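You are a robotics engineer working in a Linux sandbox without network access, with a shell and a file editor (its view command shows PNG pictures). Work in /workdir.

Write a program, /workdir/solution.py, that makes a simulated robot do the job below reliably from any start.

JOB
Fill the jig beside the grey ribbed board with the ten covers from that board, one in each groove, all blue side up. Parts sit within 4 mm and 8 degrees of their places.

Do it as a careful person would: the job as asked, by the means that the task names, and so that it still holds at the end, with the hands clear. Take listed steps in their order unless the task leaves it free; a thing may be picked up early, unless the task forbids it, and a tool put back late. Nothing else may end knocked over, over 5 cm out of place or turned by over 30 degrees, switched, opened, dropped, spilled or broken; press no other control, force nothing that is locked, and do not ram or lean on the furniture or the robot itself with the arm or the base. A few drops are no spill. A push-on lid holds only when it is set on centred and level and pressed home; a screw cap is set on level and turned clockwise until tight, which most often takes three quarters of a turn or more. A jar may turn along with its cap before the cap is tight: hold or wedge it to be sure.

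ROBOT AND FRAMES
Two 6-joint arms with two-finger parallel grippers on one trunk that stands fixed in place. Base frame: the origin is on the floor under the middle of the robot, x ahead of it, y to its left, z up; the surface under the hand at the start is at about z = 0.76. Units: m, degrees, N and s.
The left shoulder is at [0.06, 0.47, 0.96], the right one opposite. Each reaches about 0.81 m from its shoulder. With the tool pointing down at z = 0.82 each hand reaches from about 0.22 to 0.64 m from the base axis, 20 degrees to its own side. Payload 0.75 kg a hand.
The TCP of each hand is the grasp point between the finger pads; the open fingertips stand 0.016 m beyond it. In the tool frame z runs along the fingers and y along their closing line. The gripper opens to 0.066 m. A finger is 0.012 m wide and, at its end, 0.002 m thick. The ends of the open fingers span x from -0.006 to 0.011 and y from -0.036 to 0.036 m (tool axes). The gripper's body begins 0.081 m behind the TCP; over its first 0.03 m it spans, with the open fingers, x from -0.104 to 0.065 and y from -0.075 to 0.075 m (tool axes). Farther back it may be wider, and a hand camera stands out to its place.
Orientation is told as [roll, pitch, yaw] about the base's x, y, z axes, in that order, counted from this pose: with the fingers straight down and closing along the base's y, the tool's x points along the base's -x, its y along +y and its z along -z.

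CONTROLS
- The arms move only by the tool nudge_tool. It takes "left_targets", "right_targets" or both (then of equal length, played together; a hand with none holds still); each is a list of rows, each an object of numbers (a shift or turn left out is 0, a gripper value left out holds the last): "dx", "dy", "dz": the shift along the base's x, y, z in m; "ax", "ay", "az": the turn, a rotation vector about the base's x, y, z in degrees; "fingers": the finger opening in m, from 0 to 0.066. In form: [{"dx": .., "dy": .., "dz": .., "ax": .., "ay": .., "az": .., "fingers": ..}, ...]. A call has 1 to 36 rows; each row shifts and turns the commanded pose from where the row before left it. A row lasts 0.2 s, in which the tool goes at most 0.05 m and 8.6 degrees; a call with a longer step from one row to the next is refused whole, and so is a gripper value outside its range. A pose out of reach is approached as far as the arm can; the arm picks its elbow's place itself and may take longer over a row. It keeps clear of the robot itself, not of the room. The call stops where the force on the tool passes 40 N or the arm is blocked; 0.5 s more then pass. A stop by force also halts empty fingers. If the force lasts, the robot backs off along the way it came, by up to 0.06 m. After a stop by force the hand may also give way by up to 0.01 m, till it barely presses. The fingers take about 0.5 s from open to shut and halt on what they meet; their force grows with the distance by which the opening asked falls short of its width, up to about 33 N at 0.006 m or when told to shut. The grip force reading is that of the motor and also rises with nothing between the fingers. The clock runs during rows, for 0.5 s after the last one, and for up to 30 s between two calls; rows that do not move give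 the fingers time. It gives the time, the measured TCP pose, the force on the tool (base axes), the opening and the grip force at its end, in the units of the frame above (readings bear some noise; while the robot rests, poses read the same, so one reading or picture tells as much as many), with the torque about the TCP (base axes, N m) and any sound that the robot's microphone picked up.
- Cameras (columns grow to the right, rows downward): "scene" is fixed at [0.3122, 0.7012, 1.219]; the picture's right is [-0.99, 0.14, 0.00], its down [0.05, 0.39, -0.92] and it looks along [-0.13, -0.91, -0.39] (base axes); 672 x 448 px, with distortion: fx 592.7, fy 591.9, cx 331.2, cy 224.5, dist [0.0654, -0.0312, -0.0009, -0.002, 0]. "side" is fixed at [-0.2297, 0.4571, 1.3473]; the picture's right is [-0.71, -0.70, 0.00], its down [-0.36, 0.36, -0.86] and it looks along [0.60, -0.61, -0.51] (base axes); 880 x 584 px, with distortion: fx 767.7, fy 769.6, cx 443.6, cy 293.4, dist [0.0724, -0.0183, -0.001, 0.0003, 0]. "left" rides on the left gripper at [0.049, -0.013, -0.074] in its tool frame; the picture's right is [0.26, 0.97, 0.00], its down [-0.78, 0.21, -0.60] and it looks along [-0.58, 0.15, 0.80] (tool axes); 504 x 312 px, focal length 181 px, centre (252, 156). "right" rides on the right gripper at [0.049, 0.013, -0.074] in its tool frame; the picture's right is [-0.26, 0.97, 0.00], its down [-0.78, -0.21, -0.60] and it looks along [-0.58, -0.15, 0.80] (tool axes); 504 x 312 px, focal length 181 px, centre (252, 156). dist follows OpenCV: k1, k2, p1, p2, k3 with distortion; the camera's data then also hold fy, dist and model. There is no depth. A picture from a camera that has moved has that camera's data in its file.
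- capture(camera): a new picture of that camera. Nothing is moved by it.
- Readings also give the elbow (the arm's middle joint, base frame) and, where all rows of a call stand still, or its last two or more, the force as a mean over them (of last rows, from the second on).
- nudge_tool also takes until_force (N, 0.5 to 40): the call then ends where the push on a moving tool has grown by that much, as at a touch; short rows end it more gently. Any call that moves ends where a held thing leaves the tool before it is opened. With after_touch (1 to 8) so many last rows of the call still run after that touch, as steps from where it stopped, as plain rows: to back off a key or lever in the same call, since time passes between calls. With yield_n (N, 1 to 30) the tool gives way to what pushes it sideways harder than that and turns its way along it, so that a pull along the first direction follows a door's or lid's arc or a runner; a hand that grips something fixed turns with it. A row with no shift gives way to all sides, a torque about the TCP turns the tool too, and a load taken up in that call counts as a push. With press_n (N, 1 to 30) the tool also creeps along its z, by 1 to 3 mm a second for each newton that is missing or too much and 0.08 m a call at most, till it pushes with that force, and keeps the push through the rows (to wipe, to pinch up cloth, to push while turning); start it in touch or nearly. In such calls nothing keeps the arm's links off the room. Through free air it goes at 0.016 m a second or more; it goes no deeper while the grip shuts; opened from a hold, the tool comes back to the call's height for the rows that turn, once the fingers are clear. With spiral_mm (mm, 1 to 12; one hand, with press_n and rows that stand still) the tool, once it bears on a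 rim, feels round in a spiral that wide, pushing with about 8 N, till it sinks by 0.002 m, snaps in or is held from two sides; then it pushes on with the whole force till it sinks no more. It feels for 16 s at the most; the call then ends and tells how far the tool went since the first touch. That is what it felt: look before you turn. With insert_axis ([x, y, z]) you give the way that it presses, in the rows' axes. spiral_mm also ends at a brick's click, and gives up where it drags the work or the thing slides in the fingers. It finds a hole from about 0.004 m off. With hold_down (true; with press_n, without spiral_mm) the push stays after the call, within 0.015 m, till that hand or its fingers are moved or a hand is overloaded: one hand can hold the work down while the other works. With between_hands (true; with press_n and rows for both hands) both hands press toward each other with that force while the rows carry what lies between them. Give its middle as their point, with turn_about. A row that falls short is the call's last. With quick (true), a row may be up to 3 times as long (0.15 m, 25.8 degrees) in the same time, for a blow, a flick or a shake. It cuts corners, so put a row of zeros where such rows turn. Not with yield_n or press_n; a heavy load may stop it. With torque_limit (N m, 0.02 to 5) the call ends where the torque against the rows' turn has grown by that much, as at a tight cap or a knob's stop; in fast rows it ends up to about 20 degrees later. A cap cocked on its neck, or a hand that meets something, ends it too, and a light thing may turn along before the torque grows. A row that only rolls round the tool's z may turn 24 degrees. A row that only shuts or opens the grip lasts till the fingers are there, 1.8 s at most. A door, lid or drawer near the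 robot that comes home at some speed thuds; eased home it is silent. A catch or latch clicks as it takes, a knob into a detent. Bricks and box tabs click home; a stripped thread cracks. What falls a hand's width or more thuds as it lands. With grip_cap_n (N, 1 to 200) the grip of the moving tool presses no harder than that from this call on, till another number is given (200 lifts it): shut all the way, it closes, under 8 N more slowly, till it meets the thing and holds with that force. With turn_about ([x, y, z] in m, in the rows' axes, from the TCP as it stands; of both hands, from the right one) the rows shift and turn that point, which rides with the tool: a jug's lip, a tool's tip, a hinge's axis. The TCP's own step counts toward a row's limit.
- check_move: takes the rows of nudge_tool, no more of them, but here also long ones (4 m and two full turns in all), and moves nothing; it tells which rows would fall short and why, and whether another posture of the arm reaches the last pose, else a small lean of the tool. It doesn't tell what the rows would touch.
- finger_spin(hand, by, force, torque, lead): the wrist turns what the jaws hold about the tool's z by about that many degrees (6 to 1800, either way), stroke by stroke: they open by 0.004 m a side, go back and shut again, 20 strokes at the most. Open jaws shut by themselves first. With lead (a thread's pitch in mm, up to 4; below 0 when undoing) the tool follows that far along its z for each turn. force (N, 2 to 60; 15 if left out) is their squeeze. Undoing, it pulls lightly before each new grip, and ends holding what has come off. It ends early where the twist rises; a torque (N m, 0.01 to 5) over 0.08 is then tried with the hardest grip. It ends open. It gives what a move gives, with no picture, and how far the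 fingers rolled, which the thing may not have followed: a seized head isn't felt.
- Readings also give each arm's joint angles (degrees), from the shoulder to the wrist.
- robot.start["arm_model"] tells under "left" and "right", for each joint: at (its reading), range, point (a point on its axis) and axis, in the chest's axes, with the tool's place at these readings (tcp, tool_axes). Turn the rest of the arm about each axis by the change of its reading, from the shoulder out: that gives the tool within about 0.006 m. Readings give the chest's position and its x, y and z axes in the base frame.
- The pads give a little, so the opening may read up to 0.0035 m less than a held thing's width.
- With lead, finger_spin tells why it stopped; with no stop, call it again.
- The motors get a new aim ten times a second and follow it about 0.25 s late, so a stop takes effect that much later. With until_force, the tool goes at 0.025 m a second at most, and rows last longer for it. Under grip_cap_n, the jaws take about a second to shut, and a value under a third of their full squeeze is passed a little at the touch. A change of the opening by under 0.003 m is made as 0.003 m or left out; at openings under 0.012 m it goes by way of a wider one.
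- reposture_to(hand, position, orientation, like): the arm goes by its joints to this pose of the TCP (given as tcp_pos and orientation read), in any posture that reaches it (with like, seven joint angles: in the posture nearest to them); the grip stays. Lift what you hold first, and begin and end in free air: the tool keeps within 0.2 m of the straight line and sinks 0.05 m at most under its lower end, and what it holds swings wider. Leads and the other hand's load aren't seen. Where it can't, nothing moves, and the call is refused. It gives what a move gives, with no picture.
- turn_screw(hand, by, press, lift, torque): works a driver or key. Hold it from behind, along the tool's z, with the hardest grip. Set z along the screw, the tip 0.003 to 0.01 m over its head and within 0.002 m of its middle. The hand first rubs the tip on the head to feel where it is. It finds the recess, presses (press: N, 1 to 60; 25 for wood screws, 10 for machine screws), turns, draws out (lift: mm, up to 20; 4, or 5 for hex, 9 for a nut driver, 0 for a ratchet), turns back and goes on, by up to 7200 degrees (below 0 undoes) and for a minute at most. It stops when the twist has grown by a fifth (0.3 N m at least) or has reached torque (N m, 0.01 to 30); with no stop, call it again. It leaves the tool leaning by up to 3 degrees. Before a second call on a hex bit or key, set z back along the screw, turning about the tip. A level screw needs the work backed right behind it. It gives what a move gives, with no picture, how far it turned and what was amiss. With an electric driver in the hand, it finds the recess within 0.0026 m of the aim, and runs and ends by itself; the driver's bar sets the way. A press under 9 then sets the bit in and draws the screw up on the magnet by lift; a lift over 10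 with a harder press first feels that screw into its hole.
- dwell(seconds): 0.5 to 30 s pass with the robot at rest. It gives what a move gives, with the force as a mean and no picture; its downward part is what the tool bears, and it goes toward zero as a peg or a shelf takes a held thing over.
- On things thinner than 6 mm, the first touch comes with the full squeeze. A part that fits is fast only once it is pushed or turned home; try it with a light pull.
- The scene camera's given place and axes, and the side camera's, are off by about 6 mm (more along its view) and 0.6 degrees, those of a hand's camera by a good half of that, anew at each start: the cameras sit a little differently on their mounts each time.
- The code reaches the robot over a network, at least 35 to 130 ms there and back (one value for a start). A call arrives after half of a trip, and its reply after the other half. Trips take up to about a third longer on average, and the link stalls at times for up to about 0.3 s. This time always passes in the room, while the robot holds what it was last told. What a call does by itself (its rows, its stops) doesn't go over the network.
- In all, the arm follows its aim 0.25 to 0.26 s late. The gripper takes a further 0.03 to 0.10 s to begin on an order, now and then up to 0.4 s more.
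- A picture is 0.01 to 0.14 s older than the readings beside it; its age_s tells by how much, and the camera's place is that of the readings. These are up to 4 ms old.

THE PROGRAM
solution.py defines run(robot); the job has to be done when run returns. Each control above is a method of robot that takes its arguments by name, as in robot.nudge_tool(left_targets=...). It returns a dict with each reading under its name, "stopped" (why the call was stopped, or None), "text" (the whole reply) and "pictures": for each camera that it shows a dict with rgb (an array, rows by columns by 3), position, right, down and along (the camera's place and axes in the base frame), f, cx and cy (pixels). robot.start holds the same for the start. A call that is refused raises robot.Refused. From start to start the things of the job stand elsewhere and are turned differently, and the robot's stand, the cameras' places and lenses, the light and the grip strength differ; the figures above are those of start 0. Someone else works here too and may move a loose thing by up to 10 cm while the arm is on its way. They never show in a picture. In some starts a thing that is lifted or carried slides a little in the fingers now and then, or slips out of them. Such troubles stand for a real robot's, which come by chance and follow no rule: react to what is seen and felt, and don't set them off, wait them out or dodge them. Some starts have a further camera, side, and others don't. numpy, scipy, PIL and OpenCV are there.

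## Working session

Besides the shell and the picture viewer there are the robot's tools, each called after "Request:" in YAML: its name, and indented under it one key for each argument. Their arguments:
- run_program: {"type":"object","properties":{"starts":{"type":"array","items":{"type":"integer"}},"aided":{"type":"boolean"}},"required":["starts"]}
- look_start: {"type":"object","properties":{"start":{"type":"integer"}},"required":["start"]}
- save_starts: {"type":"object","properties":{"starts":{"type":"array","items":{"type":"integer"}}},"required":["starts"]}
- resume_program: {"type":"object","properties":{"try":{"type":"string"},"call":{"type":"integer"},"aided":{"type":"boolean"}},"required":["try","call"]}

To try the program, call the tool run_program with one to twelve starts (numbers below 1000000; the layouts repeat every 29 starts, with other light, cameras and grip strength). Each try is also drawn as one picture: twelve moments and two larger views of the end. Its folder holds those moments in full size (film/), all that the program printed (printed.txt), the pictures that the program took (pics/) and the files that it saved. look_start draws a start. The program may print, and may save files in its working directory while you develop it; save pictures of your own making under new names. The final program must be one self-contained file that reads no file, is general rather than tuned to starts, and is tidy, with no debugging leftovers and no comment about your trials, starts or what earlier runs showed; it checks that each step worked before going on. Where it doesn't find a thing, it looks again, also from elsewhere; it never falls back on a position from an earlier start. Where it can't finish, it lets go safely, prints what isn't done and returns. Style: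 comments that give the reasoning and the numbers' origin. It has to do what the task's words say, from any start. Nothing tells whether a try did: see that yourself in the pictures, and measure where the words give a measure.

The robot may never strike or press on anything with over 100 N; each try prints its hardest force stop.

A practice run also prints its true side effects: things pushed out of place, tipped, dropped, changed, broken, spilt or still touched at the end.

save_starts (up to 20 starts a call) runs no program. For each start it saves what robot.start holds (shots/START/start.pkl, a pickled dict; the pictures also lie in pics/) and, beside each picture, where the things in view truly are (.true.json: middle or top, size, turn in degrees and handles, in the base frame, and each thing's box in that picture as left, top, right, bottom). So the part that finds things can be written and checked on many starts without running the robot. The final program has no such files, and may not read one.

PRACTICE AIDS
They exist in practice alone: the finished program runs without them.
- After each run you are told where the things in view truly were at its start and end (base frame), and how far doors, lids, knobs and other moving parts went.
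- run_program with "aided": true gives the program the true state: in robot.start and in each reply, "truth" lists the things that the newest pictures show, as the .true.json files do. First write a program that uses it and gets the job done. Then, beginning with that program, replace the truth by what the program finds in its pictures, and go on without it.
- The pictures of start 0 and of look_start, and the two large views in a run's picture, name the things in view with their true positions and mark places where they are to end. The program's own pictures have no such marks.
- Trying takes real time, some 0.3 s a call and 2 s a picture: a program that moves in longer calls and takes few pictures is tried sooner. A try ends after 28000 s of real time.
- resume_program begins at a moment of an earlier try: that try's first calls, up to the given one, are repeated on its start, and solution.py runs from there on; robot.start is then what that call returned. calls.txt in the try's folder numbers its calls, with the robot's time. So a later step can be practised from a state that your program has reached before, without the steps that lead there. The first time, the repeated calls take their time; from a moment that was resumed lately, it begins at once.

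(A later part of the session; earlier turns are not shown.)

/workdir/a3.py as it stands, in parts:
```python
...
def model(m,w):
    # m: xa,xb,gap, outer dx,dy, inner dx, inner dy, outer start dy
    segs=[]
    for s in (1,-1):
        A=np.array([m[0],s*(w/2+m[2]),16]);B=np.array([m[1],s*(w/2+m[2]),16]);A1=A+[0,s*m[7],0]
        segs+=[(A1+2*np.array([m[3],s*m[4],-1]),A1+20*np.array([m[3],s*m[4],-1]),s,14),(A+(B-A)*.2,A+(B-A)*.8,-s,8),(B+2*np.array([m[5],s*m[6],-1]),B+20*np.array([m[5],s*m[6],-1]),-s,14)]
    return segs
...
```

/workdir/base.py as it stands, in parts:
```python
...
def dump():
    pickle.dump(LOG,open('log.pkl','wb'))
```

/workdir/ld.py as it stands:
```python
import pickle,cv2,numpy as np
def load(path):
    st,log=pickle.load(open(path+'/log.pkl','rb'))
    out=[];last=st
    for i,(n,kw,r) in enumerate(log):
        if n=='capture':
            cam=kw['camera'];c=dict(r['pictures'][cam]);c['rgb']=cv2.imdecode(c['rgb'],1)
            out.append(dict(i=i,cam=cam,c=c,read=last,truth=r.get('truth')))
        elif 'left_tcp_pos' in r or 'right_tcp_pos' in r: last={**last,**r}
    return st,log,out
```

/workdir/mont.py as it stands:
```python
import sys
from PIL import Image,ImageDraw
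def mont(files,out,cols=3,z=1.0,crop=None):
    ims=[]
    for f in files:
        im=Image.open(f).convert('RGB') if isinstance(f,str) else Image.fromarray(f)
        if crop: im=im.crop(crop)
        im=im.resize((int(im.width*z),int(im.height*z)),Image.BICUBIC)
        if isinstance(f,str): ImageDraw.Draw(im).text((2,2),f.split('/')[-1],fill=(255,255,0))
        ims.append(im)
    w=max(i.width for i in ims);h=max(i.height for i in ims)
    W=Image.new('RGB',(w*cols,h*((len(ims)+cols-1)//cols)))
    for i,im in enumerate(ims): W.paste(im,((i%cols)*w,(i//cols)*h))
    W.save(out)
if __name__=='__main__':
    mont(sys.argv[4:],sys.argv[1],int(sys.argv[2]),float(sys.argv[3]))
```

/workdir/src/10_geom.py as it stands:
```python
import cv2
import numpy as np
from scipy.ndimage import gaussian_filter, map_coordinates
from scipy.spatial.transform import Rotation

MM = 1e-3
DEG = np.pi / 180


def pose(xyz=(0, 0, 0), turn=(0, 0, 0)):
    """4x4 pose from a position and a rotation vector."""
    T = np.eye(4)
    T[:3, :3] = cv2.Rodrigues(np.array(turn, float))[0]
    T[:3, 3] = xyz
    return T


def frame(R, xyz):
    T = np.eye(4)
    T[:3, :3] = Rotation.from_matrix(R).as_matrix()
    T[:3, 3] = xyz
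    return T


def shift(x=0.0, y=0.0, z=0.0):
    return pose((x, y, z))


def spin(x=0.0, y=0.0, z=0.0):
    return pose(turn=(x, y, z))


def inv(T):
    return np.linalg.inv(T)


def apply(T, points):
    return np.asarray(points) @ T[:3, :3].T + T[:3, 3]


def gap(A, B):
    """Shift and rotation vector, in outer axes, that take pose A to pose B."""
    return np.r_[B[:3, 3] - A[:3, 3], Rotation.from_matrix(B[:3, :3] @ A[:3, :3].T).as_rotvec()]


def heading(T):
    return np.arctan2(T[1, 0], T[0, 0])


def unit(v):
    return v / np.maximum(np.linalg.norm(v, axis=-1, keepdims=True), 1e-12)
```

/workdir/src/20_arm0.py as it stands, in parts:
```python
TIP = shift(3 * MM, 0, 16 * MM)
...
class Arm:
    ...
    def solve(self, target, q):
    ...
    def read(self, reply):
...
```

View /workdir/v/m.png

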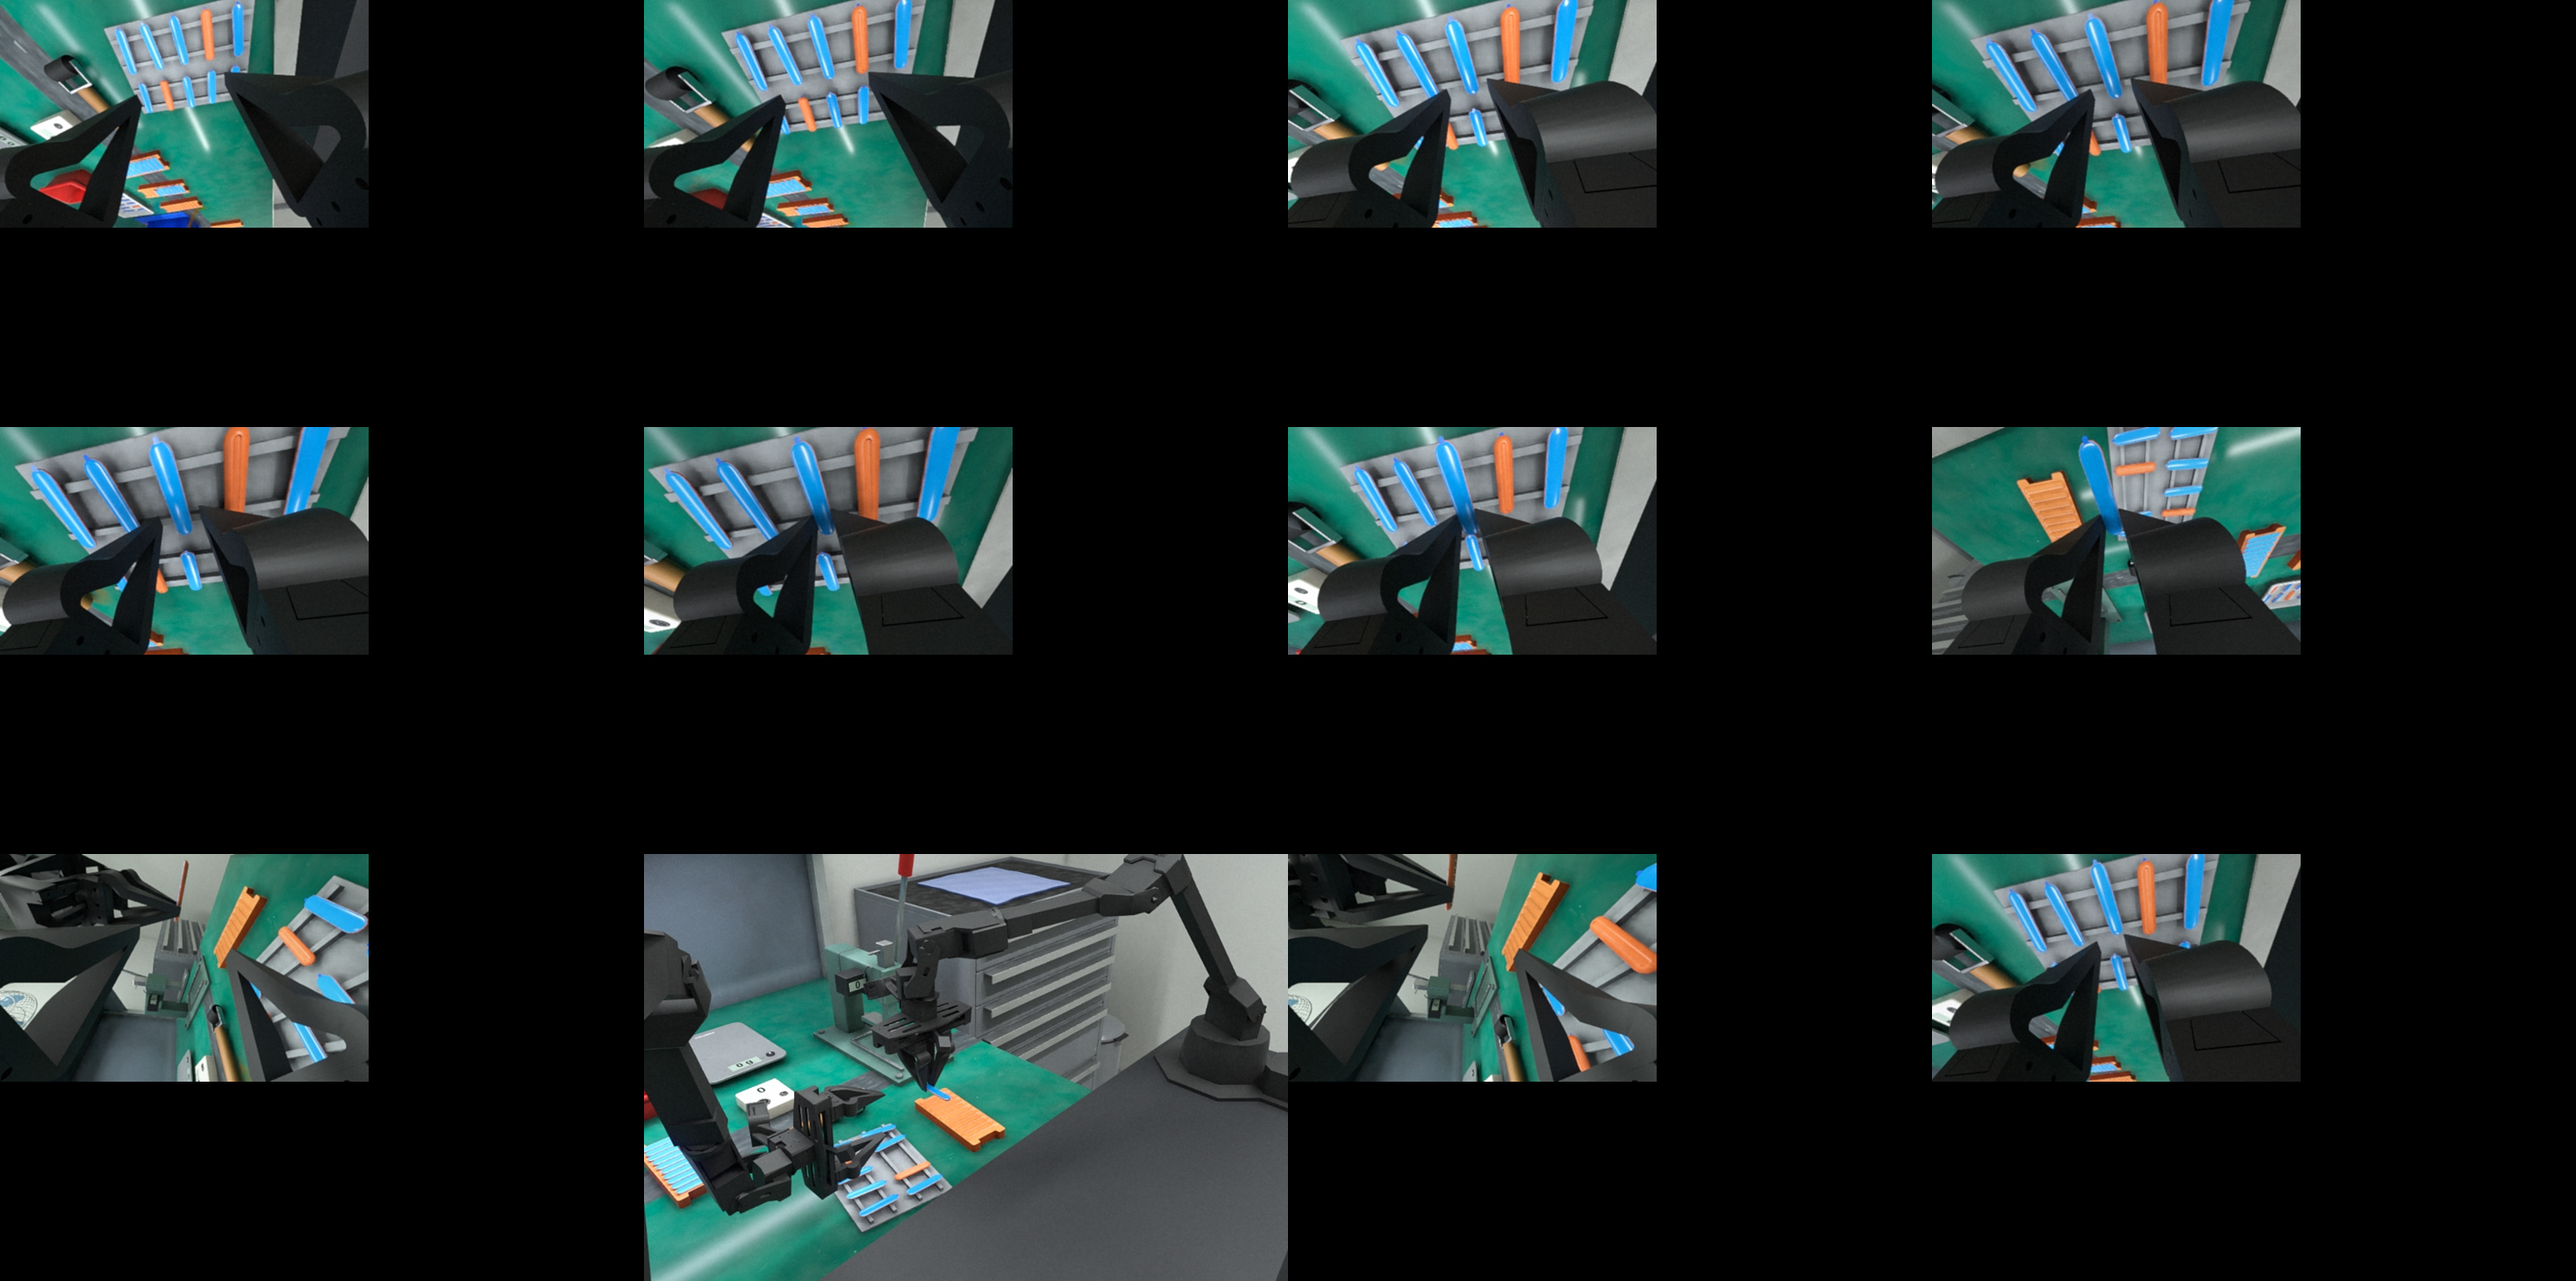

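```bash
cd /workdir && python3 -c "
from ld import *
from mont import mont
st,log,P=load('runs/008_start0')
a=P[8]['c']['rgb'];b=P[10]['c']['rgb']
mont([a[0:110,200:300],b[0:110,170:270],b[60:170,404:504]],'v/m.png',3,6)
"
```

```text
(no output)
```

View /workdir/v/m.png

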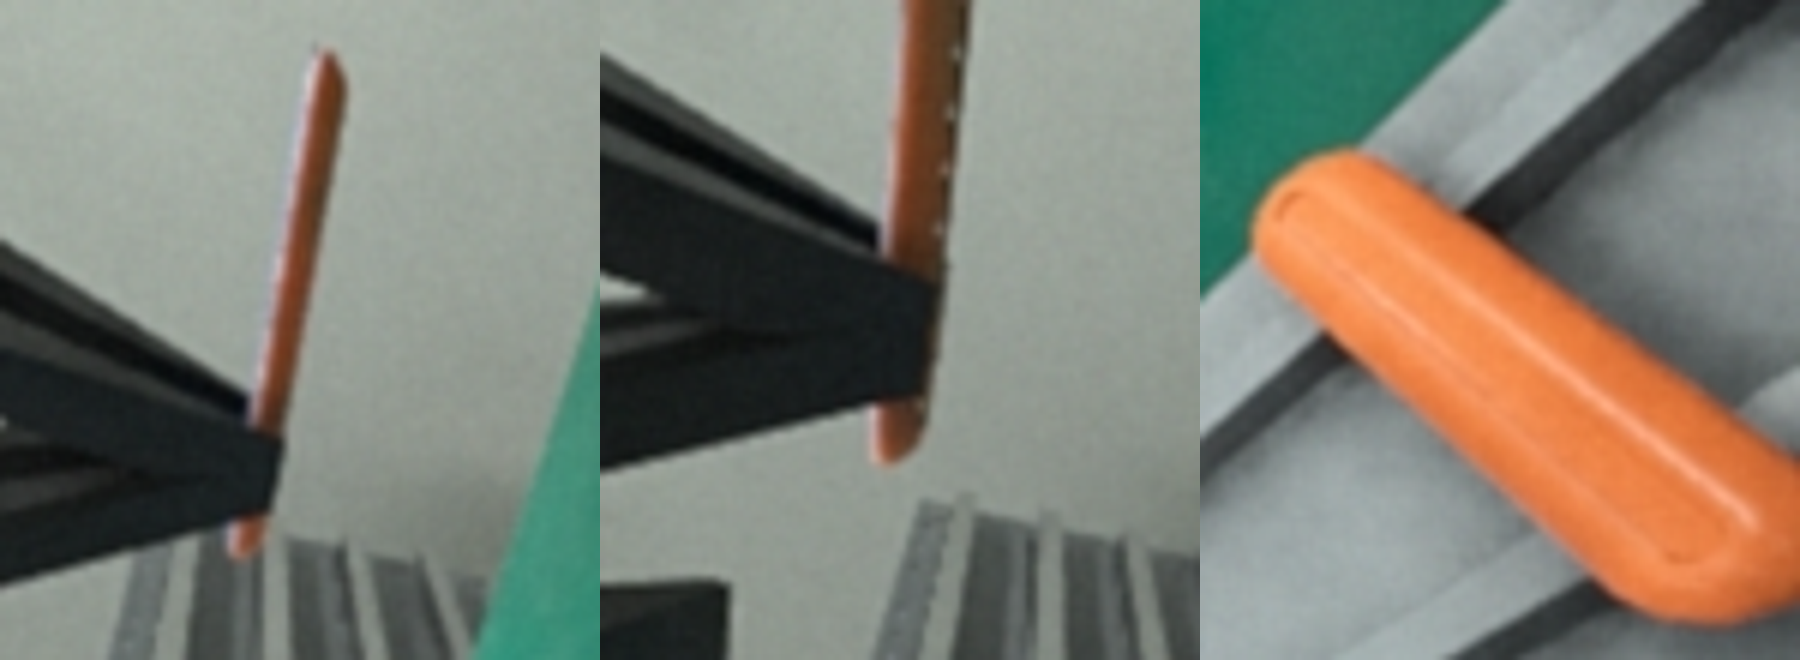

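```bash
cd /workdir && cat > vis1.py <<'E'
exec(open('src/10_geom.py').read())
exec(open('src/20_arm0.py').read())
from ld import load
np.set_printoptions(precision=2,suppress=True,linewidth=200)
MOUNT={'left':frame(np.array([[0.2561,0.9667,0.0001],[-0.7758,0.2056,-0.5966],[-0.5767,0.1527,0.8026]]).T,np.array([48.7,-12.8,-73.5])*MM),
 'right':frame(np.array([[-0.2558,0.9667,0.0002],[-0.7757,-0.2052,-0.5969],[-0.577,-0.1528,0.8023]]).T,np.array([48.7,12.9,-74.5])*MM)}
MOUNT={k:inv(TIP)@v for k,v in MOUNT.items()}
class Pic:
    def __init__(s,shot,cam):
        s.rgb=shot['rgb'].astype(np.float32);s.f=shot['f'];s.c=np.array([shot['cx'],shot['cy']])-.5;s.cam=cam
        s.soft=cv2.GaussianBlur(s.rgb,(0,0),0.6)
    def project(s,P):
        X=apply(inv(s.cam),P);return X[...,:2]/np.maximum(X[...,2:],1e-3)*s.f+s.c
    def sample(s,im,px):
        px=px.astype(np.float32);return cv2.remap(im,px[...,0],px[...,1],cv2.INTER_CUBIC,borderMode=cv2.BORDER_REPLICATE)
    def inside(s,px,m=2): return (px>m).all(-1)&(px<np.array(s.rgb.shape[1::-1])-1-m).all(-1)
def line(a,b,step=1.5):
    a=np.array(a,float);b=np.array(b,float);k=int(np.linalg.norm(b-a)/step)+2
    return np.c_[np.linspace(a,b,k)*MM,np.tile(unit(b-a),(k,1))]
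def fit(pic,T0,model,score,sigma,ranges,bias=True,T=None):
    """model rows: point, tangent (inside lies to the left seen from the camera, i.e. counter-clockwise)"""
    T=T0.copy() if T is None else T.copy();grow=0
    for rg in ranges:
        M=model(T) if callable(model) else model
        P,D=M[:,:3],M[:,3:6]
        u=pic.project(apply(T,P));t=unit(pic.project(apply(T,P+1e-4*D))-u);n=np.c_[-t[:,1],t[:,0]]
        s=np.arange(-rg-2,rg+2.01,0.5);S=u[:,None]+n[:,None]*s[None,:,None]
        pr=pic.sample(pic.soft,S);g,gate=score(pr[:,1:-3],pr[:,3:-1],pr[:,:-4],pr[:,4:]);ss=s[2:-2]
        gate=gate&pic.inside(S[:,2:-2])
        k=np.argmax(g*gate*(1-0.4*(ss/rg)**2),1).clip(1,len(ss)-2);i=np.arange(len(k))
        a,b,d=g[i,k-1],g[i,k],g[i,k+1];off=ss[k]+(0.25*(a-d)/np.minimum(a-2*b+d,-1e-6)).clip(-.5,.5)
        ok=(b>8)&gate[i,k]&(np.abs(off)<rg-.3)&pic.inside(u)
        tgt=(u+n*off[:,None])[ok];nn=n[ok];Pk=P[ok]
        for it in range(5):
            C=inv(pic.cam)@T;X=apply(C,Pk);r=np.sum((X[:,:2]/X[:,2:]*pic.f+pic.c-tgt)*nn,1)+grow
            G=np.c_[nn,-np.sum(nn*X[:,:2],1)/X[:,2]]*pic.f/X[:,2:]@C[:3,:3]
            J=np.c_[G,np.cross(Pk,G),np.ones(len(r))]
            sc=max(0.12*rg,0.3);w=1/(1+(r/sc)**2)/sc**2/4
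            x=np.r_[gap(np.eye(4),inv(T0)@T),grow];pw=1/np.r_[sigma,0.3 if bias else 1e-3]**2
            H=J.T@(J*w[:,None])+np.diag(pw);dx=-np.linalg.solve(H,J.T@(w*r)+pw*x)
            T=T@pose(dx[:3],dx[3:6]);grow+=dx[6]
    return dict(T=T,r=r,ok=ok,tgt=tgt,grow=grow,n=int((np.abs(r)<.6).sum()),vis=int(pic.inside(u).sum()),sd=np.sqrt(np.diag(np.linalg.inv(H))),u=u)
def fingers(w):
    out=[]
    for s in (1,-1):
        A=np.array([5.2,s*(w/2+.11),0]);B=np.array([-4.3,s*(w/2+.11),0]);o=np.array([.21,.42*s,-1]);i=np.array([-.35,.09*s,-1]);A1=A+[0,1.91*s,0]
        for a,b in ((A1+20*o,A1+2*o),(A+.2*(B-A),A+.8*(B-A)),(B+2*i,B+20*i)):
            out.append(line(*((a,b) if s>0 else (b,a)),1.3))
    return np.vstack(out)
def sc_finger(a,b,A,B): return (b-a)@[.3,.59,.11],A@[.3,.59,.11]<120
def calib(shot,side,w):
    pic=Pic(shot,MOUNT[side]);best=None
    for x in (-4,0,4):
        for y in (-3,0,3):
            o=fit(pic,np.eye(4),fingers(w*1e3),sc_finger,np.array([4*MM,4*MM,5*MM,.3*DEG,.3*DEG,.3*DEG]),(8,5,3,2,2),T=shift(x*MM,y*MM))
            if best is None or o['n']>best['n']: best=o
    return inv(best['T'])@MOUNT[side],best
def draw(pic,os,z=3):
    im=cv2.resize(pic.rgb.astype(np.uint8),None,fx=z,fy=z,interpolation=cv2.INTER_CUBIC)
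    for o in os:
        for p in o['u']: cv2.circle(im,tuple(((p+.5)*z).clip(-1e4,1e4).astype(int).tolist()),1,(255,0,255),-1)
        for p,r in zip(o['tgt'],o['r']): cv2.circle(im,tuple(((p+.5)*z).astype(int).tolist()),1,(255,255,0) if abs(r)<.6 else (255,0,0),-1)
    return im
class FR:
    def __init__(s,st): s.start=st
E
cat > b1.py <<'E'
from vis1 import *
from mont import mont
ims=[]
for s in (0,3,15,24,27,30):
    st,log,P=load(f'runs/009_start{s}')
    for side in ('left','right'):
        X=[]
        for p in [dict(c=st['pictures'][side],read=st,cam=side)]+P:
            if p['cam']!=side: continue
            w=p['read'][side+'_width'];M,o=calib(p['c'],side,w)
            X.append(np.r_[w*1e3,o['n'],o['vis'],gap(MOUNT[side],M)[:3]*1e3,gap(MOUNT[side],M)[3:]/DEG,o['grow'],gap(np.eye(4),o['T'])[:3]*1e3])
            if s==0 and side=='right' and len(X) in(1,4): ims.append(draw(Pic(p['c'],M),[o]))
        if s in (0,27,30): print(s,side);print(np.array(X))
mont(ims,'v/m.png',1,1,(300,200,1200,600))
E
python3 b1.py
```

```text
0 left
[[66.   75.   78.   -4.01  0.21  2.19  0.05 -0.1  -0.21  0.09  4.12 -0.29 -2.13]
 [66.   75.   78.   -4.09  0.27  2.29  0.07 -0.06 -0.22  0.16  4.13 -0.33 -2.26]
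 [66.   70.   78.   -4.19  0.23  2.17  0.09 -0.01 -0.24  0.08  4.15 -0.27 -2.18]
 [30.   77.   78.   -4.04  0.29  1.83  0.08 -0.03 -0.17  0.    4.05 -0.29 -1.83]
 [30.   78.   78.   -4.08  0.24  1.95  0.07 -0.01 -0.19  0.05  4.06 -0.28 -1.96]
 [66.   71.   78.   -4.17  0.27  2.11  0.08  0.01 -0.21  0.08  4.11 -0.29 -2.14]
 [66.   74.   78.   -3.93  0.24  1.1   0.03 -0.04 -0.19 -0.15  3.94 -0.34 -1.08]
 [66.   78.   78.   -4.13  0.27  2.13  0.09 -0.02 -0.23  0.07  4.11 -0.29 -2.14]]
0 right
[[66.   72.   78.   -2.78  1.71  0.32 -0.04 -0.02  0.08  0.12  2.79 -1.71 -0.31]
 [66.   78.   78.   -2.79  1.81  0.25 -0.02 -0.02  0.13  0.04  2.79 -1.75 -0.24]
 [30.   75.   78.   -2.78  1.77 -0.22 -0.1   0.02  0.16 -0.07  2.7  -1.81  0.17]
 [30.   77.   78.   -2.67  1.84 -0.56 -0.07  0.03  0.15 -0.09  2.58 -1.84  0.52]
 [66.   75.   78.   -2.85  1.76  0.2  -0.04  0.06  0.1   0.05  2.72 -1.74 -0.25]
 [12.5  75.   78.   -3.02  1.6   0.76 -0.03  0.01  0.02 -0.04  3.   -1.64 -0.77]
 [12.5  70.   78.   -3.27  1.55  1.24 -0.04  0.07  0.05  0.01  3.15 -1.57 -1.3 ]
 [65.7  72.   78.   -2.76  1.74  0.11 -0.04 -0.04  0.12  0.03  2.79 -1.71 -0.1 ]
 [12.2  67.   78.   -2.88  1.68  0.5  -0.   -0.01  0.03 -0.07  2.9  -1.66 -0.49]
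 [12.2  76.   78.   -2.87  1.66  0.51 -0.03 -0.02  0.06 -0.05  2.88 -1.66 -0.5 ]]
27 left
[[66.   77.   78.   -2.53  1.38  6.64 -0.01  0.03 -0.11  0.11  2.47 -1.47 -6.66]
 [66.   75.   78.   -2.39  1.47  5.97  0.14  0.01 -0.13 -0.06  2.35 -1.36 -6.  ]
 [66.   65.   78.   -2.49  1.43  6.35  0.11  0.02 -0.12  0.07  2.44 -1.36 -6.39]
 [29.9  78.   78.   -2.5   1.53  6.17  0.1   0.06 -0.1  -0.05  2.39 -1.46 -6.23]
 [29.9  74.   78.   -2.51  1.46  6.29  0.06  0.05 -0.12 -0.01  2.41 -1.45 -6.34]
 [66.   76.   78.   -2.53  1.4   6.5   0.09  0.03 -0.16  0.13  2.46 -1.39 -6.54]
 [66.   71.   78.   -2.51  1.52  6.61  0.02  0.02 -0.05  0.13  2.47 -1.54 -6.63]
 [66.   78.   78.   -2.54  1.38  6.62  0.01  0.01 -0.12  0.11  2.51 -1.46 -6.63]]
27 right
[[66.   78.   78.   -1.57  1.4   0.87  0.14 -0.04 -0.15  0.21  1.67 -1.3  -0.8 ]
 [66.   78.   78.   -1.54  1.48  0.8   0.14 -0.06 -0.1   0.2   1.66 -1.34 -0.72]
 [29.9  74.   78.   -1.56  1.52  0.37  0.08 -0.02 -0.02  0.05  1.59 -1.41 -0.34]
 [66.   78.   78.   -1.52  1.44  0.79  0.15 -0.08 -0.13  0.19  1.67 -1.3  -0.69]
 [12.1  73.   78.   -1.05  1.62 -0.71  0.04 -0.01 -0.02  0.09  1.07 -1.57  0.72]
 [66.   74.   78.   -1.52  1.49  0.82  0.13 -0.08 -0.09  0.22  1.67 -1.35 -0.73]
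 [11.9  70.   78.   -0.98  1.66 -0.94  0.07  0.02 -0.03  0.08  0.96 -1.57  0.95]]
30 left
[[66.   77.   78.    1.02 -0.55 -7.24  0.23  0.03 -0.43  0.06 -1.17  0.6   7.16]
 [66.   78.   78.    1.13 -0.44 -7.09  0.23 -0.02 -0.35  0.05 -1.18  0.54  7.05]
 [66.   75.   78.    1.12 -0.63 -7.28  0.26 -0.03 -0.46  0.04 -1.17  0.69  7.25]]
30 right
[[66.   78.   78.   -0.34  1.34  3.95 -0.16  0.06  0.22  0.05  0.2  -1.41 -4.03]
 [66.   78.   78.   -0.37  1.43  4.22 -0.19  0.04  0.29  0.01  0.24 -1.48 -4.3 ]
 [30.   78.   78.   -0.39  1.37  3.86 -0.22  0.08  0.25 -0.07  0.21 -1.5  -3.98]
 [30.   77.   78.   -0.2   1.39  3.33 -0.22  0.1   0.23 -0.13 -0.01 -1.54 -3.46]
 [30.   78.   78.   -0.5   1.26  4.32 -0.26  0.06  0.27 -0.04  0.34 -1.45 -4.44]
 [66.   78.   78.   -0.37  1.63  3.98 -0.19  0.01  0.42 -0.03  0.24 -1.59 -4.04]
 [11.5  74.   78.   -0.54  1.17  4.66 -0.14 -0.03  0.08 -0.18  0.56 -1.31 -4.67]
 [11.5  70.   78.   -0.49  1.22  4.79 -0.11 -0.04  0.08 -0.17  0.53 -1.33 -4.79]
 [66.   78.   78.   -0.42  1.49  3.94 -0.19  0.1   0.33 -0.01  0.2  -1.51 -4.06]
 [11.5  71.   78.   -0.63  1.09  5.04 -0.17 -0.04  0.1  -0.21  0.66 -1.27 -5.05]
 [11.5  75.   78.   -0.32  1.22  4.04 -0.18  0.03  0.1  -0.2   0.26 -1.42 -4.11]]
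```

```bash
cd /workdir && cat >> vis1.py <<'E'
def both(M): 
    N=M*[-1,-1,1,-1,-1,1];return np.vstack([M,N])
JIG=both(np.vstack([line((36,-79,0),(36,79,0),2),line((31,84,0),(24,84,0),1),line((17,76,0),(-17,76,0),1.5),line((-24,84,0),(-31,84,0),1)]))
def board_model(z=-8,hx=75,hy=100): return both(np.vstack([line((hx,-97,z),(hx,97,z),3)]+[line((a,hy,z),(b,hy,z),2.5) for a,b in ((73,64),(50,26),(12,-12),(-26,-50),(-64,-73))]))
BOARD=board_model()
def green(c): return (c[...,1]-c[...,0])/(c[...,1]+10)
def sc_jig(a,b,A,B): return (a-b)[...,0],(A[...,0]>1.15*A[...,2])&(B.max(-1)>45)
def sc_board(a,b,A,B): return (a-b)[...,0],(green(A)<0.2)&(green(B)>0.3)&(B.max(-1)>45)&(A[...,0]<1.25*A[...,2])
def truthpose(tr,name,z):
    t=[t for t in tr if name in t['name']]
    return pose(t[0]['centre'][:2]+[z],(0,0,t[0]['yaw']*DEG)) if t else None
def multi(pic,T0,model,score,rg=(14,8,5,3,2,2)):
    best=None
    for x in (0,-12,12):
        for y in (0,-12,12):
            o=fit(pic,T0,model,score,np.array([30*MM]*3+[4*DEG]*3),rg,T=T0@shift(x*MM,y*MM))
            if best is None or o['n']>best['n']: best=o
    return best
E
cat > b2.py <<'E'
from vis1 import *
from mont import mont
import pickle
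ims=[];D={}
for s in (0,3,15,24,27,30):
    st,log,P=load(f'runs/009_start{s}');B=truthpose(st['truth'],'ribbed',.771);J=truthpose(st['truth'],'jig',.776)
    for side in ('left','right'):
        M,_=calib(st['pictures'][side],side,0.066);arm=Arm(FR(st),side);print(s,side)
        for p in P:
            if p['cam']!=side: continue
            arm.read(p['read']);pic=Pic(p['c'],arm.tip@M);os=[]
            for nm,T0,mod,sc in (('B',B,BOARD,sc_board),('J',J,JIG,sc_jig)):
                o=multi(pic,T0,mod,sc)
                if o['n']>0.45*len(mod):
                    os.append(o);true=T0@inv(o['T'])@arm.tip;e=gap(arm.tip,true)
                    print(nm,arm.q/DEG,o['n'],o['vis'],'%.2f'%o['grow'],e[:3]*1e3,e[3:]/DEG,'sd',o['sd'][2:3]*1e3,o['sd'][3:5]/DEG)
                    D.setdefault((s,side),[]).append((nm,arm.q,o['T'],T0,o['sd']))
            if s==3: ims.append(draw(pic,os,2))
pickle.dump(D,open('b2.pkl','wb'))
mont(ims[:12],'v/m.png',3,.65)
E
python3 b2.py
```

```text
0 left
B [56.7  17.1  81.16  0.02 81.76 56.62] 154 194 0.06 [-2.   -6.46 -0.33] [-1.51 -0.15 -2.74] sd [1.38] [0.28 0.56]
J [56.7  17.1  81.16  0.02 81.76 56.62] 138 178 -0.01 [ 20.38 -15.7   18.08] [ 1.55  0.21 -3.5 ] sd [10.05] [0.99 3.11]
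B [ 59.03  22.23 105.49   0.    52.29 -42.  ] 136 218 0.05 [-2.43 -5.26 -0.64] [-1.88 -0.41 -2.37] sd [0.47] [0.19 0.23]
J [ 59.03  22.23 105.49   0.    52.29 -42.  ] 189 246 -0.02 [-16.27  31.17  49.28] [ 4.22 -2.23 -0.22] sd [1.9] [0.38 0.67]
J [ 46.33  42.04  70.12  -0.09  68.29 -54.59] 148 246 0.00 [-3.82  0.72  9.15] [-0.43 -1.02 -2.44] sd [4.14] [0.32 1.12]
J [ 55.21  45.79  62.69  -0.19  71.69 -45.89] 122 246 -0.02 [11.28 -1.11 12.68] [ 0.73 -0.28 -3.32] sd [10.24] [0.63 3.21]
J [ 65.29  31.26  89.57   0.    58.88 -35.69] 156 246 0.04 [-2.86 -8.41 -1.13] [-1.78 -0.38 -2.34] sd [1.08] [0.26 0.4 ]
B [ 61.2   34.73  83.57   0.31  62.16 140.  ] 131 201 -0.00 [-2.71 -4.98 -0.18] [-1.97 -0.13 -2.43] sd [0.44] [0.23 0.16]
B [ 55.21  28.77  76.24  -0.1   74.5  -45.5 ] 99 150 -0.02 [ 3.13 13.51 16.46] [-4.48  3.   -4.12] sd [1.5] [1.48 1.91]
J [ 55.21  28.77  76.24  -0.1   74.5  -45.5 ] 246 246 0.08 [-2.58 -8.55  0.81] [-1.32 -0.52 -2.91] sd [1.29] [0.36 0.61]
0 right
J [55.04 14.52 85.6   0.22 80.28 54.92] 245 246 0.44 [-1.21  1.81  0.18] [ 0.99 -0.7  -1.08] sd [1.51] [0.48 0.98]
B [69.59 50.05 54.81 -0.1  75.68 -9.41] 104 218 0.01 [-0.96  9.31  8.9 ] [-3.48  0.01 -0.79] sd [0.63] [0.43 0.61]
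B [ 51.54  26.52  85.01  -0.12  68.58 -32.72] 133 218 0.16 [-22.65   2.54  56.24] [-7.66 -0.98 -2.53] sd [1.84] [0.48 0.49]
J [ 51.54  26.52  85.01  -0.12  68.58 -32.72] 236 241 0.32 [-1.54  4.26  0.47] [ 0.2  -0.94 -1.03] sd [0.54] [0.3  0.52]
J [ 45.21  38.81  76.99   0.02  64.29 -38.79] 151 188 0.14 [-1.07  3.32 -0.31] [ 0.62 -0.57 -0.84] sd [0.46] [0.23 0.29]
J [ 59.05  27.04  98.3    0.09  54.59 -24.91] 190 246 0.26 [-1.71  4.07  0.41] [ 0.54 -0.56 -0.83] sd [0.45] [0.16 0.28]
J [ 51.11  25.5   86.91   0.09  67.52 147.21] 228 246 0.23 [-0.9   1.99  0.28] [ 1.28 -0.62 -0.99] sd [0.52] [0.34 0.5 ]
J [ 44.73  37.77  78.69   0.1   63.6  140.48] 176 246 0.20 [-1.34  2.67  0.02] [ 0.97 -0.8  -0.89] sd [0.48] [0.17 0.27]
J [ 58.7   26.22  99.78  -0.12  53.88 154.71] 179 205 0.20 [-1.94  3.62  0.18] [ 0.9  -0.62 -0.8 ] sd [0.42] [0.21 0.27]
3 left
B [56.52 17.03 81.07  0.19 81.73 56.59] 177 217 0.02 [ 0.8   0.55 -0.61] [ 1.3   0.47 -0.53] sd [1.47] [0.23 0.46]
J [56.52 17.03 81.07  0.19 81.73 56.59] 177 199 0.27 [-30.6    1.09  30.07] [ 4.75 -2.38  1.39] sd [3.] [0.52 0.5 ]
B [ 56.09  20.88 107.63  -0.3   51.62 -41.99] 138 218 0.04 [ 0.99  1.84 -0.75] [ 1.18 -0.47 -0.71] sd [0.53] [0.19 0.21]
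J [ 56.09  20.88 107.63  -0.3   51.62 -41.99] 234 246 0.10 [ 2.01 -0.86 -1.24] [ 1.19 -0.65 -0.37] sd [1.26] [0.21 0.47]
J [ 42.95  40.72  72.64  -0.08  67.02 -55.12] 164 246 0.03 [-0.52 11.5   9.04] [ 2.14 -0.7  -0.2 ] sd [5.03] [0.28 1.02]
J [ 52.18  43.98  66.    -0.22  70.11 -46.  ] 207 246 0.16 [-9.27 28.81 26.19] [ 3.99 -1.29  0.32] sd [0.93] [0.28 0.51]
J [ 62.33  30.02  91.63   0.01  58.21 -35.6 ] 193 246 -0.03 [-5.94 26.6  27.42] [ 4.43 -1.62  0.72] sd [1.75] [0.3  0.59]
B [ 58.09  33.26  85.88   0.11  60.69 139.9 ] 134 198 -0.00 [ 0.45  1.35 -1.13] [ 0.05  0.38 -0.64] sd [0.44] [0.24 0.17]
B [ 52.19  27.32  78.62  -0.09  74.31 -45.58] 107 174 -0.03 [ 1.05  1.52 -0.66] [ 1.18 -0.32 -0.64] sd [0.94] [0.48 0.43]
J [ 52.19  27.32  78.62  -0.09  74.31 -45.58] 246 246 0.14 [ 3.02  0.67 -0.38] [ 1.32 -0.55 -0.58] sd [1.6] [0.32 0.65]
3 right
J [55.22 14.27 85.67  0.02 80.61 54.82] 246 246 0.35 [3.06 1.46 0.15] [-2.12 -0.71  0.55] sd [1.94] [0.49 0.85]
B [ 68.52  57.53  40.4   -0.11  82.28 -13.2 ] 108 218 0.01 [ 0.81 -0.67 -0.68] [-1.26 -1.26  0.7 ] sd [0.54] [0.23 0.27]
B [ 43.62  19.58  96.06   0.11  64.2  -40.3 ] 158 218 -0.02 [-1.05  0.26 -0.54] [-1.79 -0.46  1.11] sd [1.2] [0.24 0.31]
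J [ 43.62  19.58  96.06   0.11  64.2  -40.3 ] 238 246 0.20 [ 1.35 -0.46 -0.18] [-1.81 -0.53  1.14] sd [0.52] [0.33 0.51]
J [ 37.44  33.21  87.07  -0.11  59.67 -46.52] 161 208 0.19 [ 0.94 -1.08 -0.79] [-1.52 -0.27  1.37] sd [0.46] [0.22 0.27]
J [ 51.19  20.01 110.16   0.08  49.78 -32.9 ] 199 246 0.15 [ 1.54 -0.06 -0.34] [-1.51 -0.5   1.42] sd [0.45] [0.18 0.27]
J [ 43.11  19.    97.28   0.13  63.79 138.9 ] 235 246 0.16 [ 1.12 -2.08 -0.24] [-0.92 -0.42  1.23] sd [0.58] [0.32 0.53]
J [ 36.94  32.6   88.18   0.1   59.09 132.88] 199 246 0.17 [ 0.72 -1.17 -0.84] [-1.48 -0.12  1.3 ] sd [0.45] [0.17 0.26]
J [ 50.73  19.3  111.52  -0.08  48.92 146.91] 174 207 0.15 [ 1.44 -0.02 -0.78] [-1.45 -0.47  1.6 ] sd [0.45] [0.2  0.26]
15 left
B [56.8  17.34 80.75 -0.07 82.09 56.82] 159 218 0.06 [ 1.74 -6.14 -2.35] [ 1.26 -3.73 -2.86] sd [1.55] [0.33 0.69]
B [ 58.29  31.03  89.94  -0.01  59.21 -28.81] 137 218 0.09 [ 0.42 -6.94 -3.07] [ 0.95 -3.34 -4.17] sd [0.47] [0.17 0.23]
J [ 58.29  31.03  89.94  -0.01  59.21 -28.81] 142 246 0.04 [  9.93  -1.77 -11.88] [-1.   -2.89 -5.42] sd [2.88] [0.32 0.4 ]
J [ 44.1   49.79  55.94  -0.01  74.74 -42.81] 246 246 0.21 [-1.54 -7.86 -4.28] [ 1.81 -3.64 -2.84] sd [1.24] [0.08 0.27]
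J [ 51.97  60.78  33.2    0.    86.01 -34.99] 183 246 0.03 [-0.79 -8.   -5.73] [ 1.13 -3.35 -2.2 ] sd [1.7] [0.23 0.42]
J [ 62.19  43.94  66.49  -0.12  69.7  -24.7 ] 114 246 -0.01 [  5.71  33.64 -10.01] [-3.45 -2.96 -7.19] sd [2.08] [0.44 0.61]
B [ 58.28  46.35  61.49   0.38  72.21 151.11] 131 206 0.00 [-0.93 -6.58 -3.87] [ 1.02 -3.5  -3.44] sd [0.45] [0.24 0.18]
B [ 53.32  40.11  56.32  -0.31  83.41 -33.4 ] 103 155 -0.01 [ 4.84 15.55 12.16] [-2.99 -0.21 -4.72] sd [1.08] [0.81 1.02]
J [ 53.32  40.11  56.32  -0.31  83.41 -33.4 ] 246 246 0.19 [ 0.32 -8.09 -6.05] [ 1.15 -3.79 -2.47] sd [2.44] [0.24 0.43]
15 right
J [55.24 14.09 85.7   0.11 80.3  55.49] 246 246 0.20 [ 7.34 -0.34  0.24] [-0.89 -0.42 -4.13] sd [2.56] [0.58 0.81]
B [ 62.63  44.84  65.11  -0.19  70.79 -30.49] 105 218 0.04 [1.46 4.89 6.45] [-5.74 -2.41 -4.43] sd [0.64] [0.26 0.33]
B [  35.52   35.99   68.81   -0.     75.31 -149.58] 110 218 0.06 [ 9.02 -4.79 28.61] [-5.46 -1.13 -3.74] sd [1.89] [0.24 0.36]
J [  35.52   35.99   68.81   -0.     75.31 -149.58] 246 246 0.36 [ 0.77  0.45 -0.97] [-1.53 -2.16 -4.01] sd [0.59] [0.35 0.55]
J [  41.41   48.74   58.38   -0.09   72.97 -143.51] 183 209 0.29 [ 1.    0.3  -1.59] [-1.29 -1.96 -3.92] sd [0.43] [0.22 0.27]
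J [  28.74   34.93   83.59   -0.08   61.17 -156.29] 184 246 0.33 [ 1.17 -0.1  -0.84] [-1.18 -1.58 -3.71] sd [0.55] [0.2  0.31]
J [35.   37.22 66.81  0.1  76.1  29.81] 243 246 0.34 [ 2.82  0.62 -1.13] [-1.36 -0.56 -4.06] sd [0.58] [0.31 0.54]
J [41.21 49.99 56.01 -0.1  74.32 35.9 ] 182 246 0.28 [ 1.19  0.61 -0.9 ] [-1.05 -1.   -3.99] sd [0.5] [0.19 0.31]
J [28.32 36.01 81.81  0.08 62.31 23.48] 180 199 0.23 [ 1.32  0.48 -0.75] [-1.26 -0.87 -3.59] sd [0.43] [0.22 0.29]
24 left
B [56.59 16.83 81.3   0.1  81.79 56.81] 187 218 0.11 [-1.84 -5.2  -1.69] [-1.4  -1.28 -3.14] sd [1.32] [0.24 0.47]
J [56.59 16.83 81.3   0.1  81.79 56.81] 141 246 0.05 [ -2.13 -12.24  -0.05] [-0.38 -1.14 -2.59] sd [7.62] [0.71 2.  ]
B [ 61.68  23.17 103.82  -0.1   53.03 -13.48] 135 218 0.12 [-2.16 -5.46 -0.6 ] [-1.55 -1.16 -3.11] sd [0.53] [0.18 0.22]
J [ 61.68  23.17 103.82  -0.1   53.03 -13.48] 239 246 0.11 [ -4.79 -13.8   -0.31] [-0.96 -1.57 -1.88] sd [1.6] [0.26 0.41]
B [ 42.95  32.98  86.82  -0.05  60.71 -32.22] 104 181 -0.00 [-0.63 -4.46 -0.43] [-1.03 -1.63 -3.22] sd [0.5] [0.21 0.23]
J [ 42.95  32.98  86.82  -0.05  60.71 -32.22] 123 246 0.04 [-22.19   1.23  14.13] [ 0.97 -2.7  -0.1 ] sd [5.76] [0.55 1.19]
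J [ 51.02  41.52  70.62  -0.01  68.   -23.81] 148 246 0.09 [-15.81  -5.43   7.19] [ 0.47 -2.86 -0.42] sd [4.14] [0.64 1.02]
J [ 63.77  34.88  82.97  -0.11  62.09 -11.21] 182 246 0.05 [-6.63 -7.59  5.89] [ 0.21 -1.47 -1.87] sd [1.6] [0.26 0.52]
B [ 59.09  35.59  81.79   0.19  62.4  163.79] 133 218 -0.00 [-2.52 -4.94 -0.64] [-1.71 -1.1  -3.22] sd [0.49] [0.29 0.22]
B [ 53.41  25.86  80.91   0.01  73.42 -21.51] 123 149 0.03 [-1.52 -6.11 -1.05] [-1.12 -1.42 -3.1 ] sd [0.86] [0.43 0.37]
J [ 53.41  25.86  80.91   0.01  73.42 -21.51] 239 246 0.13 [ -2.64 -11.37   0.33] [-0.55 -1.49 -2.58] sd [1.76] [0.4  0.68]
24 right
J [55.23 14.1  85.83  0.09 80.55 55.29] 246 246 0.19 [-2.45  0.98 -1.75] [0.74 0.63 0.89] sd [2.48] [0.44 0.8 ]
B [ 67.4   48.9   57.33  -0.19  74.13 -37.8 ] 108 218 -0.07 [-1.72  3.41  6.62] [-2.8  -0.46  0.28] sd [0.59] [0.38 0.54]
J [ 43.75  32.27  75.46   0.17  72.39 126.68] 234 246 0.29 [-0.77  0.7   1.  ] [1.44 0.74 0.63] sd [0.59] [0.32 0.56]
J [ 49.17  28.45  95.29  -0.12  56.03 132.39] 181 208 0.21 [-0.7   0.45  0.01] [0.92 0.57 0.38] sd [0.42] [0.21 0.26]
J [ 39.71  48.47  58.71   0.19  72.93 122.5 ] 194 246 0.15 [-0.47  0.85  0.17] [1.38 0.64 0.65] sd [0.44] [0.16 0.24]
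B [ 44.52  32.68  74.51  -0.2   73.12 -52.49] 104 218 -0.00 [-2.18 -0.21  2.4 ] [0.61 0.48 0.08] sd [7.57] [0.59 1.52]
J [ 44.52  32.68  74.51  -0.2   73.12 -52.49] 246 246 0.20 [-1.19  0.98  0.23] [0.92 0.58 0.67] sd [0.53] [0.29 0.48]
J [ 49.65  29.21  94.04   0.1   56.43 -47.62] 203 246 0.10 [-0.59  0.58  0.1 ] [0.52 0.64 0.32] sd [0.44] [0.17 0.27]
J [ 40.3   49.31  57.5   -0.11  73.49 -56.61] 170 205 0.20 [-0.61  0.78 -0.1 ] [1.14 0.57 0.64] sd [0.4] [0.2  0.25]
27 left
B [56.6  17.1  80.99  0.11 81.89 56.62] 187 218 0.14 [ 1.44 -1.17 -1.5 ] [ 0.64 -1.48 -0.7 ] sd [1.34] [0.2  0.44]
B [ 56.3   24.09 102.11   0.08  53.91 -31.92] 138 218 0.02 [ 0.45 -1.7  -1.63] [ 0.77 -1.27 -1.43] sd [0.47] [0.17 0.21]
J [ 56.3   24.09 102.11   0.08  53.91 -31.92] 188 246 0.07 [-42.13  44.87  68.14] [ 8.9  -2.19  2.55] sd [2.38] [0.42 0.68]
J [ 41.62  41.08  72.01  -0.29  67.01 -46.3 ] 165 246 0.04 [-2.24  2.61  6.74] [ 2.42 -1.4  -1.  ] sd [3.89] [0.29 1.01]
J [ 50.08  47.7   59.29   0.1   73.58 -37.8 ] 127 246 0.01 [28.13  5.01  3.58] [ 2.1  -0.99 -2.01] sd [9.92] [0.5  2.97]
J [ 60.96  34.45  83.52   0.17  61.98 -27.02] 148 246 0.06 [ 2.92 -2.97 -1.88] [ 1.03 -1.63 -1.55] sd [1.13] [0.26 0.39]
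B [ 56.84  36.98  78.9   -0.01  63.71 148.6 ] 125 196 0.00 [ 0.25 -1.44 -1.95] [ 0.64 -1.68 -1.22] sd [0.42] [0.24 0.18]
B [ 51.01  30.54  73.28   0.02  76.06 -37.01] 105 186 -0.01 [-16.11  10.43  27.48] [ 1.79 -1.84 -0.6 ] sd [1.1] [0.54 0.49]
J [ 51.01  30.54  73.28   0.02  76.06 -37.01] 246 246 0.18 [ 3.1  -2.63 -0.8 ] [ 1.44 -1.45 -1.46] sd [1.29] [0.34 0.59]
27 right
J [55.18 14.11 85.81  0.09 80.3  55.07] 148 246 0.00 [ 7.71 -2.9   1.02] [-0.23 -1.38 -0.65] sd [3.41] [0.57 1.39]
B [ 65.82  53.82  47.58  -0.    79.07 -26.21] 110 218 0.00 [0.55 4.95 5.95] [-4.39 -3.36  0.11] sd [0.6] [0.36 0.52]
J [ 44.56  40.89  60.08   0.07  78.99 125.5 ] 159 246 0.53 [ 4.22 -6.65  4.82] [ 2.71 -1.58 -0.77] sd [0.79] [0.54 1.14]
J [ 49.09  34.98  83.66   0.1   61.38 130.1 ] 125 204 0.00 [ 1.59  0.67 -0.51] [-0.47 -1.67  0.2 ] sd [0.47] [0.22 0.37]
B [ 45.08  41.79  58.46  -0.19  80.07 -53.98] 100 218 0.02 [-3.17 -6.05 38.48] [-7.13 -1.97  0.62] sd [2.14] [0.45 0.59]
J [ 45.08  41.79  58.46  -0.19  80.07 -53.98] 156 246 0.13 [ 0.95  1.08 -0.48] [-1.36 -2.67 -0.61] sd [0.7] [0.55 0.93]
30 left
B [56.63 17.18 80.85  0.01 81.93 56.5 ] 133 218 -0.07 [ 11.76  21.71 -20.93] [ 0.38  0.55 -3.5 ] sd [1.69] [0.39 0.46]
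B [ 59.53  43.03  67.94   0.    69.32 -27.3 ] 145 218 0.02 [ 7.2  11.31 -1.84] [ 4.59  0.37 -3.65] sd [0.58] [0.2 0.2]
J [ 59.53  43.03  67.94   0.    69.32 -27.3 ] 245 246 0.18 [10.53  5.5  -5.54] [ 4.14  0.59 -4.19] sd [1.53] [0.17 0.24]
30 right
B [55.3  14.27 85.57 -0.1  80.31 55.29] 148 218 0.00 [ 1.52 -0.41 -1.88] [ 0.06  1.15 -0.11] sd [1.75] [0.35 0.57]
J [55.3  14.27 85.57 -0.1  80.31 55.29] 215 246 0.08 [10.42 -0.17 -1.45] [-0.16  3.1  -0.96] sd [2.29] [0.83 0.97]
B [  37.42   20.11   95.3     0.1    64.29 -127.7 ] 135 218 0.03 [ 0.38  0.6  -0.96] [ 0.24  0.31 -0.44] sd [0.89] [0.24 0.2 ]
J [  37.42   20.11   95.3     0.1    64.29 -127.7 ] 228 246 0.38 [-2.24 -0.53 -0.7 ] [ 0.31 -0.49 -0.63] sd [0.52] [0.34 0.5 ]
B [  42.43   35.13   83.58   -0.29   61.47 -122.7 ] 115 206 0.02 [ 0.38 -0.26 -1.42] [ 0.18  0.44 -0.42] sd [0.54] [0.23 0.15]
J [  42.43   35.13   83.58   -0.29   61.47 -122.7 ] 175 201 0.19 [-1.08 -0.92 -1.37] [-0.08  0.33 -0.41] sd [0.41] [0.2  0.25]
J [  31.44   18.97  112.07    0.02   48.7  -133.71] 174 246 0.21 [ 0.13 -0.05 -1.13] [ 0.61 -0.02 -0.86] sd [0.46] [0.17 0.37]
J [36.96 20.96 94.08  0.01 64.87 51.8 ] 239 246 0.30 [ 2.51 -1.18 -0.68] [ 0.81  1.97 -0.51] sd [0.52] [0.3  0.53]
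J [41.84 35.82 82.65 -0.06 61.76 57.  ] 185 246 0.30 [-0.04 -1.07 -1.19] [ 0.32  0.88 -0.56] sd [0.45] [0.16 0.27]
J [ 30.85  19.22 111.31   0.21  49.11  45.61] 177 203 0.24 [ 0.29 -0.81 -1.08] [ 0.69  0.55 -0.58] sd [0.43] [0.21 0.27]
```

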